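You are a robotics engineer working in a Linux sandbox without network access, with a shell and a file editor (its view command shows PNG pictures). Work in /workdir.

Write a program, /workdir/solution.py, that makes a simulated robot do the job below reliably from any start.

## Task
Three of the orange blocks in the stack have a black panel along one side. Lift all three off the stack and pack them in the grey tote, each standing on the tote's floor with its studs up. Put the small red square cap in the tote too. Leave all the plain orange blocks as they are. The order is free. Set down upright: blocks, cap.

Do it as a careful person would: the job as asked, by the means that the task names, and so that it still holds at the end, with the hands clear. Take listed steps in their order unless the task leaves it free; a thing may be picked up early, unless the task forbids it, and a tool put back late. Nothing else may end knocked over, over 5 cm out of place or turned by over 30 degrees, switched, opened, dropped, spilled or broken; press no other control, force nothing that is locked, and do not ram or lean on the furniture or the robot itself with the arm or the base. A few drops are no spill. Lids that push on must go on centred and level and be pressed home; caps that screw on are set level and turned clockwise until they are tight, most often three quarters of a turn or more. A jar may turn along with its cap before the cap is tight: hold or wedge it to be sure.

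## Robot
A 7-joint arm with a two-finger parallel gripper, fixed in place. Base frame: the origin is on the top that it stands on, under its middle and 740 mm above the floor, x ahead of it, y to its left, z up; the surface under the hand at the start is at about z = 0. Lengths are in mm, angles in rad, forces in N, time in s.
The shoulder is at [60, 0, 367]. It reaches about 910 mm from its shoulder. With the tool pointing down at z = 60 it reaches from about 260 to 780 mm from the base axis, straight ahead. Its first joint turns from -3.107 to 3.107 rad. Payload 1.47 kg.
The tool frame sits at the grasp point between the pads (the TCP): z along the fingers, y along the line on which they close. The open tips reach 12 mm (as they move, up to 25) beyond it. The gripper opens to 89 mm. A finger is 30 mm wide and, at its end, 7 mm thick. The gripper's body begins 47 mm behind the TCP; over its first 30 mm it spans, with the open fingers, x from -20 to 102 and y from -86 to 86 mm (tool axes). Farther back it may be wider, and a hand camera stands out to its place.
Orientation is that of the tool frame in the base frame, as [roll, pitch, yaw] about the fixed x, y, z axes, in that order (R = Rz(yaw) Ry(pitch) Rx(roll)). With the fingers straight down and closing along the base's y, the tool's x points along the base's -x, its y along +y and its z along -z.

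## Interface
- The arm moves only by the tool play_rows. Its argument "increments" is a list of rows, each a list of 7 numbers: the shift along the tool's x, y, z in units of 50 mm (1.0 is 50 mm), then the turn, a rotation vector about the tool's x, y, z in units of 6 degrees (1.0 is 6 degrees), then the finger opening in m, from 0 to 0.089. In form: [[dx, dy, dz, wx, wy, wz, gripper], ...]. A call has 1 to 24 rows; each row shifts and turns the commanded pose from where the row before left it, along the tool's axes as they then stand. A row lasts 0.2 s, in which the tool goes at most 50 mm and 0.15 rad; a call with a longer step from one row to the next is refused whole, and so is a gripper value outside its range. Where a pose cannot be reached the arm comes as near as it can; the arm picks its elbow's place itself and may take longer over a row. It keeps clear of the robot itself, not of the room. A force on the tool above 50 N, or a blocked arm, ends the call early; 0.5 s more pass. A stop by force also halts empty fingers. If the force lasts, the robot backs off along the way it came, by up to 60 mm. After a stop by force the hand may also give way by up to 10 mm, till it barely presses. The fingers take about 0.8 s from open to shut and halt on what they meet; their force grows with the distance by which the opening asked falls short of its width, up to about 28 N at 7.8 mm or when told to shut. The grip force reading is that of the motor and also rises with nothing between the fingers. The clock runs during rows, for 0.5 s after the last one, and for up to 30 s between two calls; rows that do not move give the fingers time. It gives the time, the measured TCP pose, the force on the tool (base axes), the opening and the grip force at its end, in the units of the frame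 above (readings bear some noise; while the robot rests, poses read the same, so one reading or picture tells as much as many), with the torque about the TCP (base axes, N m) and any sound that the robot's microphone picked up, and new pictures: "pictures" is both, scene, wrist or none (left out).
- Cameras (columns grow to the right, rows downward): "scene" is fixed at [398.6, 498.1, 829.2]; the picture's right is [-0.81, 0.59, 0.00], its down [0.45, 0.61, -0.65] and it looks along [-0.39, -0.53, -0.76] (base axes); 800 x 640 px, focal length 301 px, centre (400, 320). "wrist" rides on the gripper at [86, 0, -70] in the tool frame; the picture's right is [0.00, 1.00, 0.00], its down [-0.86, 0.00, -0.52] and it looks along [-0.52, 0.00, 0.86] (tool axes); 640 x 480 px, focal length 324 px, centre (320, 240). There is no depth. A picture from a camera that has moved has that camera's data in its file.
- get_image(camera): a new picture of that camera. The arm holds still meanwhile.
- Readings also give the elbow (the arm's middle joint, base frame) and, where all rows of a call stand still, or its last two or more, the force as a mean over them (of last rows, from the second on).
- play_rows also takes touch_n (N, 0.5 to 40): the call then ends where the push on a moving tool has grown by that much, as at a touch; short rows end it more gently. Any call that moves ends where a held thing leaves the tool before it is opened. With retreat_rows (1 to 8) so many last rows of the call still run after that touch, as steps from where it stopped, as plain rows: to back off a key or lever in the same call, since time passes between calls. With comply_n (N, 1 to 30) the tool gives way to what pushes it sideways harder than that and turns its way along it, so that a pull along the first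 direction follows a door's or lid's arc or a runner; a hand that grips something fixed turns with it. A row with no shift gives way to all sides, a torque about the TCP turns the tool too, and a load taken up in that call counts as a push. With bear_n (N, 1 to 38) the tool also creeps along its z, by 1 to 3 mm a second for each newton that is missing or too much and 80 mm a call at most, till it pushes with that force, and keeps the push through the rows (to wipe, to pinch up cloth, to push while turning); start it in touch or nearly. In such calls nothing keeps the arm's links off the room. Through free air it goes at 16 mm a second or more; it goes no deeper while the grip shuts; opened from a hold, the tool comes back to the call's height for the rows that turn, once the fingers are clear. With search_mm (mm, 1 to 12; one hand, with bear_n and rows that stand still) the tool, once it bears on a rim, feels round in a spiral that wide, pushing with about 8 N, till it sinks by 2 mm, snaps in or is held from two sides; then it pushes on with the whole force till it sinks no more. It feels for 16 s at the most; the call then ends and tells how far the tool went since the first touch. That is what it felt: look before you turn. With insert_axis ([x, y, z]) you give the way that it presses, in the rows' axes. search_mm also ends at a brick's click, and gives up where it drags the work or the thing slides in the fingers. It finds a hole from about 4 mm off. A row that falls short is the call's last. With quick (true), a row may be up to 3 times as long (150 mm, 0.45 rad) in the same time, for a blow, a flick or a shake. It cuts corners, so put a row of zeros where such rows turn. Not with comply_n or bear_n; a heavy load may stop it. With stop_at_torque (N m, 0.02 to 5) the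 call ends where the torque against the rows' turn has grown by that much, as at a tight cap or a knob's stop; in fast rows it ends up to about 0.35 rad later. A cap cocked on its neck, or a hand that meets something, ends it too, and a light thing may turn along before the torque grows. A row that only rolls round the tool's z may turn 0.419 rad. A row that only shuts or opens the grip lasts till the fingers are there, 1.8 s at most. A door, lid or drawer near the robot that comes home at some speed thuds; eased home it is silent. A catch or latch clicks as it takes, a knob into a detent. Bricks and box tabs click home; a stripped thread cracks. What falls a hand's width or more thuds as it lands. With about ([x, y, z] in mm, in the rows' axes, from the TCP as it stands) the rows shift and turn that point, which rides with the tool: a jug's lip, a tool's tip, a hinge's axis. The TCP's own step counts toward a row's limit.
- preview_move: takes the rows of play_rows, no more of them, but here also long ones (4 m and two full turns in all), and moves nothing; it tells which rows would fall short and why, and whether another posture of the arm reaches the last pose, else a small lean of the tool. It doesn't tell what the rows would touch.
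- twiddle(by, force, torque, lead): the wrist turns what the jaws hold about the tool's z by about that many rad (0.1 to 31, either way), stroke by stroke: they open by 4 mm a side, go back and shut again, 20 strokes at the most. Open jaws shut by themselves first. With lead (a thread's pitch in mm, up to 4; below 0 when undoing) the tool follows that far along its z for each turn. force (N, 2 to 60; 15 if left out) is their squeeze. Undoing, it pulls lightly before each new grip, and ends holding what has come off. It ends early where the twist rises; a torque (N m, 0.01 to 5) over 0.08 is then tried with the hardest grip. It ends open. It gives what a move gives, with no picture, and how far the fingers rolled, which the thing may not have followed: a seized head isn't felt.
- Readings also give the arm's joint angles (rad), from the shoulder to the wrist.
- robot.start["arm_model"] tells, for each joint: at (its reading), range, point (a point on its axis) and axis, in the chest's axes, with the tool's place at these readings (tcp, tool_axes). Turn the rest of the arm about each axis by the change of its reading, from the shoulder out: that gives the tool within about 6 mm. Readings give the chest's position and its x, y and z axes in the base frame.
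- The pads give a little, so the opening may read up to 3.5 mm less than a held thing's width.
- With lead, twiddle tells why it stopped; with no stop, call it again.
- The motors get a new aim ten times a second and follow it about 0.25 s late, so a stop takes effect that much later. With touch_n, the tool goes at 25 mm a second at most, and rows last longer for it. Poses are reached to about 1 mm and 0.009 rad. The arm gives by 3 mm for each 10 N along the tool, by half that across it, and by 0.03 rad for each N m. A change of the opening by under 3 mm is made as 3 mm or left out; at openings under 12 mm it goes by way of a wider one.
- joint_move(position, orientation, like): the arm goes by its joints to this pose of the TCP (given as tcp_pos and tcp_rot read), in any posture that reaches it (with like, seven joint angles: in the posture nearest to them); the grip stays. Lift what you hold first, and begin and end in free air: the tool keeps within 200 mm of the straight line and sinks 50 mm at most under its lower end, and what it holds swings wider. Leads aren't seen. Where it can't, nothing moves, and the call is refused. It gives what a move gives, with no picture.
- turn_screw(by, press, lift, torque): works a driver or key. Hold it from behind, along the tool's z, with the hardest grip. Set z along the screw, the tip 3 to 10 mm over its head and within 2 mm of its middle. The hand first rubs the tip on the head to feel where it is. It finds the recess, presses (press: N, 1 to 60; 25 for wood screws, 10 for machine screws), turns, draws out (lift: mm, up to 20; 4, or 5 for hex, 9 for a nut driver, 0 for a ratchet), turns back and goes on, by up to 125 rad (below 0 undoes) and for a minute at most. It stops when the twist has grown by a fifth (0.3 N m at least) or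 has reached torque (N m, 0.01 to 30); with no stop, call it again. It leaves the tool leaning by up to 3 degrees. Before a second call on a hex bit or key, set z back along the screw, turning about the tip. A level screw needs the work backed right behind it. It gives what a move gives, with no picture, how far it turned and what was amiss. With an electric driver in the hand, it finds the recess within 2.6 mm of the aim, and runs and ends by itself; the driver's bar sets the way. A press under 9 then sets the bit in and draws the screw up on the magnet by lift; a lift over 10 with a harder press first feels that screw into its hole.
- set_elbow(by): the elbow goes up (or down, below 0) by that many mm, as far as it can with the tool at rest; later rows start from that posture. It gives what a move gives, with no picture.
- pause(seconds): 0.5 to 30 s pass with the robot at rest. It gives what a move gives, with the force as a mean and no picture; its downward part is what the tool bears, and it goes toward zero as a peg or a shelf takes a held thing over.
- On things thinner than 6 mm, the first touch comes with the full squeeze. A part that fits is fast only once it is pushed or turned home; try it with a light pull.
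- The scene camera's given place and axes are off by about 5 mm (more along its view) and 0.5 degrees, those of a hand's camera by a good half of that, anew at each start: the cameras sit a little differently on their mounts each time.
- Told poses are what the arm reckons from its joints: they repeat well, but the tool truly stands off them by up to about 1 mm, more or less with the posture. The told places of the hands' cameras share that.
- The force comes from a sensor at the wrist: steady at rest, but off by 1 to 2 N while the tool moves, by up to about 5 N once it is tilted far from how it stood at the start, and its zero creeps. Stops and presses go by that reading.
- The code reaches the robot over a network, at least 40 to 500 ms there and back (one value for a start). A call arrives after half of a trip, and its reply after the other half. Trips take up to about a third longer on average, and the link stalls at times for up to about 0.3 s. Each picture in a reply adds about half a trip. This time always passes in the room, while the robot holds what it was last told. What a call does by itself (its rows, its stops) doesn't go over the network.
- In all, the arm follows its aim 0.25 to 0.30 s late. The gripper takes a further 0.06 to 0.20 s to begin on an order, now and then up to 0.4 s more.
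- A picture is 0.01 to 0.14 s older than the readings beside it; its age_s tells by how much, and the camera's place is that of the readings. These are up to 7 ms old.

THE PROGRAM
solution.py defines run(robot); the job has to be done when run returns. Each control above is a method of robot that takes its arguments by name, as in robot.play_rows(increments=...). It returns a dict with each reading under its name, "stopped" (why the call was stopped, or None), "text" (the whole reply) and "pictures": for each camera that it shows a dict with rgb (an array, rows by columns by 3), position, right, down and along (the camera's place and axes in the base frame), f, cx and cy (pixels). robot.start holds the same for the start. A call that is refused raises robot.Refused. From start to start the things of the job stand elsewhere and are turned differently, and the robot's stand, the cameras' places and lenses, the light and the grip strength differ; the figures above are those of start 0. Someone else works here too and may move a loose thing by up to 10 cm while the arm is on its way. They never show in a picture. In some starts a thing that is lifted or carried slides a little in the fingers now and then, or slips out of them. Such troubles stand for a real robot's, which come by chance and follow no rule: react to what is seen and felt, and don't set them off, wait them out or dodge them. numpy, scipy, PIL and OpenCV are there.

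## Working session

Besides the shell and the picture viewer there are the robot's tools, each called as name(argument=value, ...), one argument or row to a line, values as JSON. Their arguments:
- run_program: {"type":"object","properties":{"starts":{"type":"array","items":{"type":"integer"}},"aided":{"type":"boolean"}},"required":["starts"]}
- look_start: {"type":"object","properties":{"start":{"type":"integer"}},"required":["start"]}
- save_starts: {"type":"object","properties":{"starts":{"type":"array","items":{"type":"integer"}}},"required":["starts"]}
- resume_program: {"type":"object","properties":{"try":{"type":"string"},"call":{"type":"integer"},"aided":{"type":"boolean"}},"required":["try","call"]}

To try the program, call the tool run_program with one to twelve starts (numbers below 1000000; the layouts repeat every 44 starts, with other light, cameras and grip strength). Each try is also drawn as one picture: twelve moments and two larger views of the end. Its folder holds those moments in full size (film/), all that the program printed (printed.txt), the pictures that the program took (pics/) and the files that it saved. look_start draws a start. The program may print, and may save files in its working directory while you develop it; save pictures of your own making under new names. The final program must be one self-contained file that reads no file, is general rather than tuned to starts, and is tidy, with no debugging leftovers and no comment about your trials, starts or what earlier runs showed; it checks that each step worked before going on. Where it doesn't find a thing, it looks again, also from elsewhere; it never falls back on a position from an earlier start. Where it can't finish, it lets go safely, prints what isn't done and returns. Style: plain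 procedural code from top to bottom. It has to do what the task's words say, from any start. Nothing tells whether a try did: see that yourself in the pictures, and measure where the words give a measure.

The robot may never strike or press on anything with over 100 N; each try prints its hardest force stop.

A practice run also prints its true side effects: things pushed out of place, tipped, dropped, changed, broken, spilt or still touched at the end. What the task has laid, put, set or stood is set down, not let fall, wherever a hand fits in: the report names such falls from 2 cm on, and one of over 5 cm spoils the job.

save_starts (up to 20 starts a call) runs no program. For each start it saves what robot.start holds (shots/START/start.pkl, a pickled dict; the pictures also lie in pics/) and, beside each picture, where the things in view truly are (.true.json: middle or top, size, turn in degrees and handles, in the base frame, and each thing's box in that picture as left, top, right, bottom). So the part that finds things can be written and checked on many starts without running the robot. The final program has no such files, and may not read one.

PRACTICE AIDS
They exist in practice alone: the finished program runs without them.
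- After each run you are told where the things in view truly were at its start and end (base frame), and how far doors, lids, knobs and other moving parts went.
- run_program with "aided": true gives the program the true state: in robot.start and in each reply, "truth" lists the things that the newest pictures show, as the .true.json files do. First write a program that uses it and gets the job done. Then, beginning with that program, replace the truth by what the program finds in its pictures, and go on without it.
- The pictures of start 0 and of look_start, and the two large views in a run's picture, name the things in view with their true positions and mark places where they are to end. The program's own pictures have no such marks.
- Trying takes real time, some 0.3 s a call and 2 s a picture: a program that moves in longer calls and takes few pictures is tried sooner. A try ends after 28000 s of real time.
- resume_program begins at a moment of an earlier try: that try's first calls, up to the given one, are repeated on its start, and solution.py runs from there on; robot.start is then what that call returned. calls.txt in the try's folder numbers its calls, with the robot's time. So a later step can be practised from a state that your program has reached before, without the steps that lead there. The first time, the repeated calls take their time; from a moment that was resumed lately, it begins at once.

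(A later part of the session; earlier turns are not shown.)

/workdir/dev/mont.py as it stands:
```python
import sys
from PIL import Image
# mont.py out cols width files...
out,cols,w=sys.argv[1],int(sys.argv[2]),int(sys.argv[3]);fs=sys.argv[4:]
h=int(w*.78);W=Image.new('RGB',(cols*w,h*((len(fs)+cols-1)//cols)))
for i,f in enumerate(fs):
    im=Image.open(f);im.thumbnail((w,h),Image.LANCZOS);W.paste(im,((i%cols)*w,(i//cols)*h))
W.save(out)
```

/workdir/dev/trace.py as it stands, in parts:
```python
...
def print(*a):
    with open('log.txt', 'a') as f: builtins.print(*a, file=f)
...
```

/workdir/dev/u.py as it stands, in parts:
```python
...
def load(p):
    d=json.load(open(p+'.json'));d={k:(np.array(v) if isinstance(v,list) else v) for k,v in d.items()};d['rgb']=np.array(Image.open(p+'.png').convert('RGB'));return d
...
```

```bash
cd /workdir/runs/018_start6 && grep -v -E "fit_tote|lifted|block:packed.*-> <|route" log.txt | cut -c1-190 | sed -n 20,120p
```

```text
96 c43 grasp( block:stacked<141.0 582.7 260.6 h177.3 t0> <50.5 0.0 23.5 h-90.0 t180>) -> True gap 52.8 [0.0s]
109 c47 tote_in_place(pic14) -> True gap 51.1 [0.0s]
   STOP 48 [442.2, 218.5, 137.4] 51.1 [0.5, 0.0, -2.0] stopped in row 11: the force on the tool changed by as much as was ask []
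119 c48 lower( block:stacked<141.0 582.7 260.6 h177.3 t0> <394.0 205.8 105.6 h14.8 t0> 15) -> True gap 51.1 [0.0s]
131 c56 fit_stacked(pic16 <350.8 676.9 260.6 h177.4 t0>) -> <350.6 676.2 260.6 h177.2 t0> gap 88.7 [0.0s]
131 c56 locate( block:stacked<350.8 676.9 260.6 h177.4 t0>) -> True gap 88.7 [0.1s]
131 c56 plan_block(block:stacked<350.6 676.2 260.6 h177.2 t0>) -> [<350.6 676.2 260.6 h-2.8 t0> <50.5 0.7 27.8 h90.0 t155> <424.1 91.6 105.6 h14.8 t0>] gap 88.7 [0.1s]
141 c60 grasp( block:stacked<350.6 676.2 260.6 h-2.8 t0> <50.5 0.7 27.8 h90.0 t155>) -> True gap 53.2 [0.0s]
   STOP 61 [401.7, 674.6, 357.3] 8.7 [0.7, -0.1, 0.1] stopped in row 6: the held thing left the tool; the commanded pose is  []
   SHORT 61 <401.7 674.6 357.3 h87.4 t155> goal <401.1 674.5 357.4 h87.2 t155> [ 1.021  0.764  0.054  1.     0.19   0.991 -0.546]
164 c74 fit_thing([pic20 pic21 pic22] block:fallen<351.2 676.3 329.6 h-2.6 t0> [ 151.1 1056.5  210. ] False) -> [8.01 <109.4 1079.4 508.1 h163.9 t41>] gap 88.7 [1.1s]
180 c81 fit_thing([pic23 pic24 pic25] block:fallen<351.2 676.3 329.6 h-2.6 t0> [ 121.1 1196.5  230. ] False) -> [7.76 <42.8 1139.4 296.0 h-109.9 t102>] gap 88.7 [0.7s]
180 c81 locate( block:fallen<351.2 676.3 329.6 h-2.6 t0>) -> False gap 88.7 [2.4s]
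200 c94 fit_thing([pic29 pic30 pic31] block:fallen<351.2 676.3 329.6 h-2.6 t0> [ 171.1 1056.5  350. ] False) -> [5.04 <225.8 862.3 601.5 h5.8 t61>] gap 88.7 [1.2s]
215 c101 fit_thing([pic32 pic33 pic34] block:fallen<351.2 676.3 329.6 h-2.6 t0> [ 121.1 1206.5  230. ] False) -> [8.71 <43.0 1243.8 244.3 h112.6 t119>] gap 88.7 [0.7s]
215 c101 locate( block:fallen<351.2 676.3 329.6 h-2.6 t0>) -> False gap 88.7 [2.4s]
235 c114 fit_thing([pic38 pic39 pic40] block:fallen<351.2 676.3 329.6 h-2.6 t0> [ 171.1 1056.5  350. ] False) -> [5.89 <132.6 1017.4 529.6 h1.9 t8>] gap 88.7 [1.0s]
251 c121 fit_thing([pic41 pic42 pic43] block:fallen<351.2 676.3 329.6 h-2.6 t0> [ 111.1 1206.5  230. ] False) -> [8.03 <98.2 1096.4 332.5 h-109.1 t75>] gap 88.7 [0.6s]
251 c121 locate( block:fallen<351.2 676.3 329.6 h-2.6 t0>) -> False gap 88.7 [2.1s]
273 c134 fit_thing([pic47 pic48 pic49] block:fallen<351.2 676.3 329.6 h-2.6 t0> [ 141.1 1056.5  210. ] False) -> [7.46 <153.6 1127.5 380.3 h67.7 t117>] gap 88.7 [1.0s]
288 c141 fit_thing([pic50 pic51 pic52] block:fallen<351.2 676.3 329.6 h-2.6 t0> [ 111.1 1206.5  210. ] False) -> [8.16 <35.3 1241.7 288.4 h129.6 t70>] gap 88.7 [0.8s]
288 c141 locate( block:fallen<351.2 676.3 329.6 h-2.6 t0>) -> False gap 88.7 [2.3s]
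308 c154 fit_thing([pic56 pic57 pic58] block:fallen<351.2 676.3 329.6 h-2.6 t0> [ 171.1 1056.5  350. ] False) -> [5.37 <202.6 967.9 539.8 h-172.6 t117>] gap 88.7 [1.2s]
323 c161 fit_thing([pic59 pic60 pic61] block:fallen<351.2 676.3 329.6 h-2.6 t0> [ 111.1 1206.5  230. ] False) -> [7.19 <36.5 1091.6 384.9 h173.0 t57>] gap 88.7 [0.7s]
323 c161 locate( block:fallen<351.2 676.3 329.6 h-2.6 t0>) -> False gap 88.7 [2.4s]
332 c166 refit([pic63] cap:standing<777.5 376.1 94.0 h58.6 t0> <777.5 376.1 94.0 h58.6 t0>) -> <777.6 376.2 94.0 h58.6 t0> gap 88.7 [0.0s]
332 c166 locate( cap:standing<777.5 376.1 94.0 h58.6 t0>) -> True gap 88.7 [0.1s]
332 c166 plan_cap(cap:standing<777.6 376.2 94.0 h58.6 t0>) -> [<777.6 376.2 94.0 h148.6 t0> <39.0 5.0 -7.2 h-90.0 t155> <404.1 -35.3 199.6 h15.0 t0>] gap 88.7 [0.1s]
344 c169 refit([pic64] cap:standing<777.6 376.2 94.0 h148.6 t0> <777.6 376.2 94.0 h148.6 t0>) -> None gap 40.1 [0.0s]
344 c169 grasp( cap:standing<777.6 376.2 94.0 h148.6 t0> <39.0 5.0 -7.2 h-90.0 t155>) -> False gap 40.1 [0.0s]
353 c174 refit([pic66] cap:standing<777.6 376.2 94.0 h148.6 t0> <777.6 376.2 94.0 h148.6 t0>) -> None gap 88.7 [0.0s]
369 c187 fit_thing([pic69 pic70 pic71] cap:standing<777.6 376.2 94.0 h148.6 t0> [847.6 316.2  70. ] True) -> [0.19 <852.4 312.2 94.0 h66.4 t0>] gap 88.7 [0.0s]
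369 c187 locate( cap:standing<777.6 376.2 94.0 h148.6 t0>) -> True gap 88.7 [0.5s]
369 c187 plan_cap(cap:standing<852.4 312.2 94.0 h66.4 t0>) -> None gap 88.7 [0.1s]
378 c193 refit([pic73] cap:standing<852.4 312.2 94.0 h66.4 t0> <852.4 312.2 94.0 h66.4 t0>) -> <852.5 312.6 94.0 h66.3 t0> gap 88.7 [0.0s]
378 c193 locate( cap:standing<852.4 312.2 94.0 h66.4 t0>) -> True gap 88.7 [0.1s]
378 c193 plan_cap(cap:standing<852.5 312.6 94.0 h66.3 t0>) -> None gap 88.7 [0.1s]
386 c199 refit([pic75] cap:standing<852.5 312.6 94.0 h66.3 t0> <852.5 312.6 94.0 h66.3 t0>) -> <852.6 313.1 94.0 h66.2 t0> gap 88.7 [0.0s]
386 c199 locate( cap:standing<852.5 312.6 94.0 h66.3 t0>) -> True gap 88.7 [0.1s]
386 c199 plan_cap(cap:standing<852.6 313.1 94.0 h66.2 t0>) -> None gap 88.7 [0.1s]
394 c205 refit([pic77] cap:standing<852.6 313.1 94.0 h66.2 t0> <852.6 313.1 94.0 h66.2 t0>) -> <852.4 313.0 94.0 h66.2 t0> gap 88.7 [0.0s]
394 c205 locate( cap:standing<852.6 313.1 94.0 h66.2 t0>) -> True gap 88.7 [0.1s]
394 c205 plan_cap(cap:standing<852.4 313.0 94.0 h66.2 t0>) -> None gap 88.7 [0.1s]
402 c211 refit([pic79] cap:standing<852.4 313.0 94.0 h66.2 t0> <852.4 313.0 94.0 h66.2 t0>) -> <852.1 312.7 94.0 h66.3 t0> gap 88.7 [0.0s]
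402 c211 locate( cap:standing<852.4 313.0 94.0 h66.2 t0>) -> True gap 88.7 [0.1s]
402 c211 plan_cap(cap:standing<852.1 312.7 94.0 h66.3 t0>) -> None gap 88.7 [0.1s]
END ['block:fallen<351.2 676.3 329.6 h-2.6 t0> x6', 'block:packed<452.9 -22.2 105.6 h15.0 t0> x1', 'block:packed<393.4 205.8 105.6 h14.6 t0> x1', 'cap:standing<852.1 312.7 94.0 h66.3 t0> x6'
```

View /workdir/runs/018_start6/film.png

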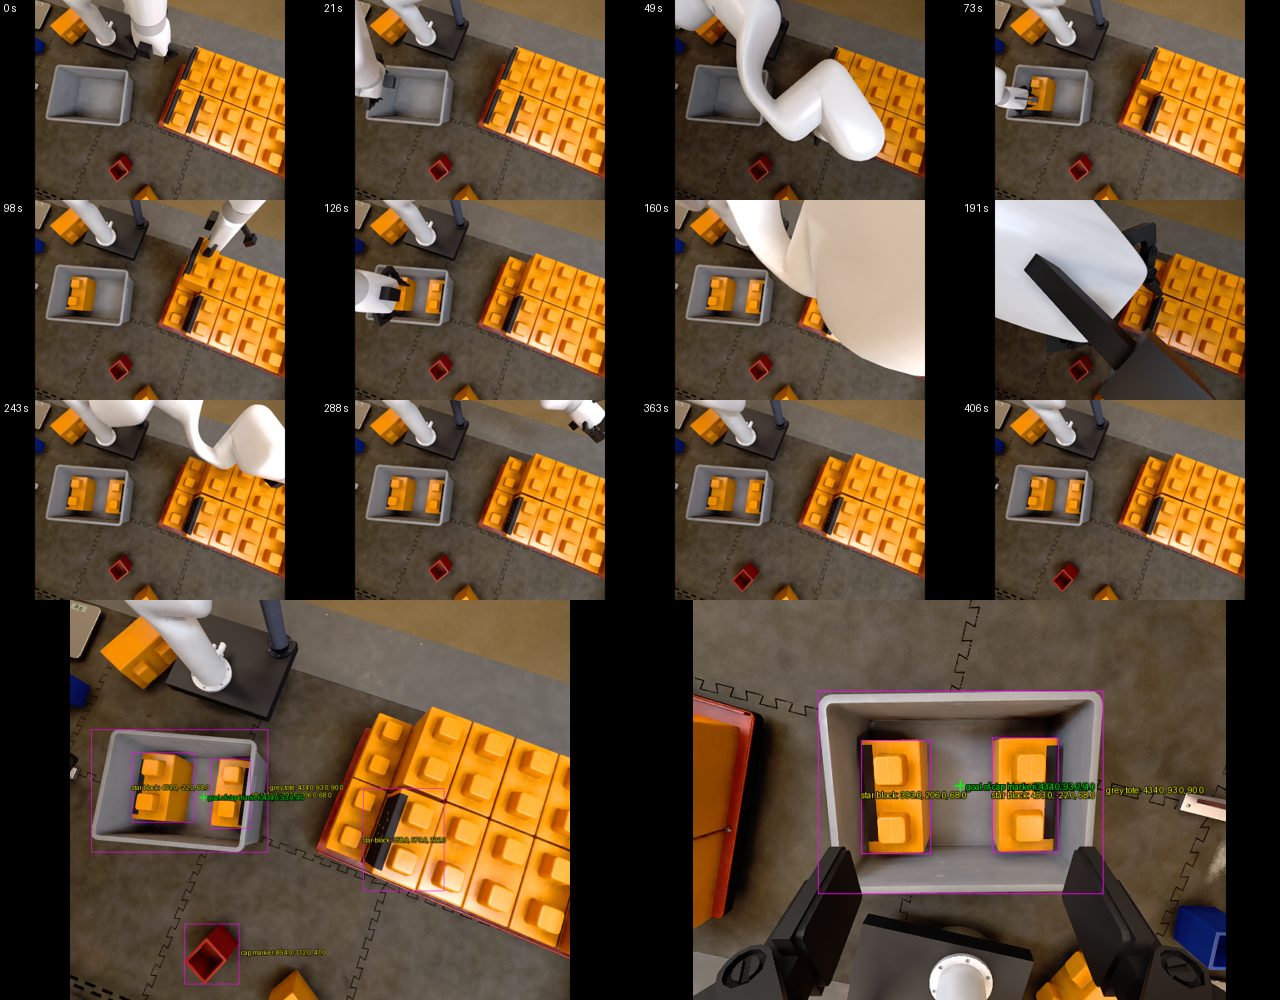

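```bash
cd /workdir/runs && ls 013_start5/pics 014_start11/pics 016_start55/pics | grep -E "wrist.png|:" | tr '\n' ' '; python3 ../dev/mont.py /tmp/m.png 3 520 017_start55/pics/0{10,13,17}_wrist.png $(ls 013_start5/pics/*wrist.png | tail -3); python3 -c "
import json,glob
f=glob.glob('/workdir/shots/0/pics/*scene.true.json')[0]
print(json.dumps(json.load(open(f)))[:1800])"
```

```text
013_start5/pics: 050_wrist.png 055_wrist.png 057_wrist.png 061_wrist.png 064_wrist.png 068_wrist.png 073_wrist.png 076_wrist.png 080_wrist.png 084_wrist.png 087_wrist.png 092_wrist.png 097_wrist.png 099_wrist.png 103_wrist.png 107_wrist.png 112_wrist.png 117_wrist.png 119_wrist.png 122_wrist.png 127_wrist.png 132_wrist.png 014_start11/pics: 000_wrist.png 004_wrist.png 006_wrist.png 010_wrist.png 013_wrist.png 017_wrist.png 025_wrist.png 027_wrist.png 030_wrist.png 039_wrist.png 042_wrist.png 045_wrist.png 049_wrist.png 053_wrist.png 061_wrist.png 063_wrist.png 066_wrist.png 075_wrist.png 077_wrist.png 081_wrist.png 084_wrist.png 088_wrist.png 095_wrist.png 097_wrist.png 099_wrist.png 107_wrist.png 109_wrist.png 112_wrist.png 116_wrist.png 119_wrist.png 016_start55/pics: 000_wrist.png 004_wrist.png 006_wrist.png 010_wrist.png 013_wrist.png 017_wrist.png 025_wrist.png 027_wrist.png 029_wrist.png 031_wrist.png 033_wrist.png 035_wrist.png 037_wrist.png 039_wrist.png 041_wrist.png 044_wrist.png {"time_s": 0.0, "things": [{"name": "star block", "centre": [264.0, -735.0, 222.0], "size": [101.0, 203.0, 127.0], "yaw": 42.0, "tilt": 0, "foot_top_z": [159.0, 286.0], "box": [206, 193, 267, 236]}, {"name": "crate", "top": [551.0, -368.0, 4.0], "size": [365.0, 265.0], "yaw": -155.0}, {"name": "star block", "centre": [126.0, -584.0, 222.0], "size": [101.0, 203.0, 127.0], "yaw": 42.0, "tilt": 0, "foot_top_z":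 [159.0, 286.0], "box": [256, 197, 323, 242]}, {"name": "star block", "centre": [50.0, -653.0, 222.0], "size": [101.0, 203.0, 127.0], "yaw": 42.0, "tilt": 0, "foot_top_z": [159.0, 286.0], "box": [272, 185, 332, 227]}, {"name": "cap marker", "centre": [158.0, -225.0, 47.0], "size": [86.0, 86.0, 94.0], "yaw": -153.0, "tilt": 0, "foot_top_z": [0.0, 94.0], "box": [316, 288, 353, 329]}, {"name": "grey tote", "centre": [551.0, -368.0, 90.0], "size": [400.0, 300.0, 180.0], "yaw": -155.0, "tilt": 0, "foot_top_z": [0.0, 180.0], "box": [93, 258, 283, 405]}]}
```

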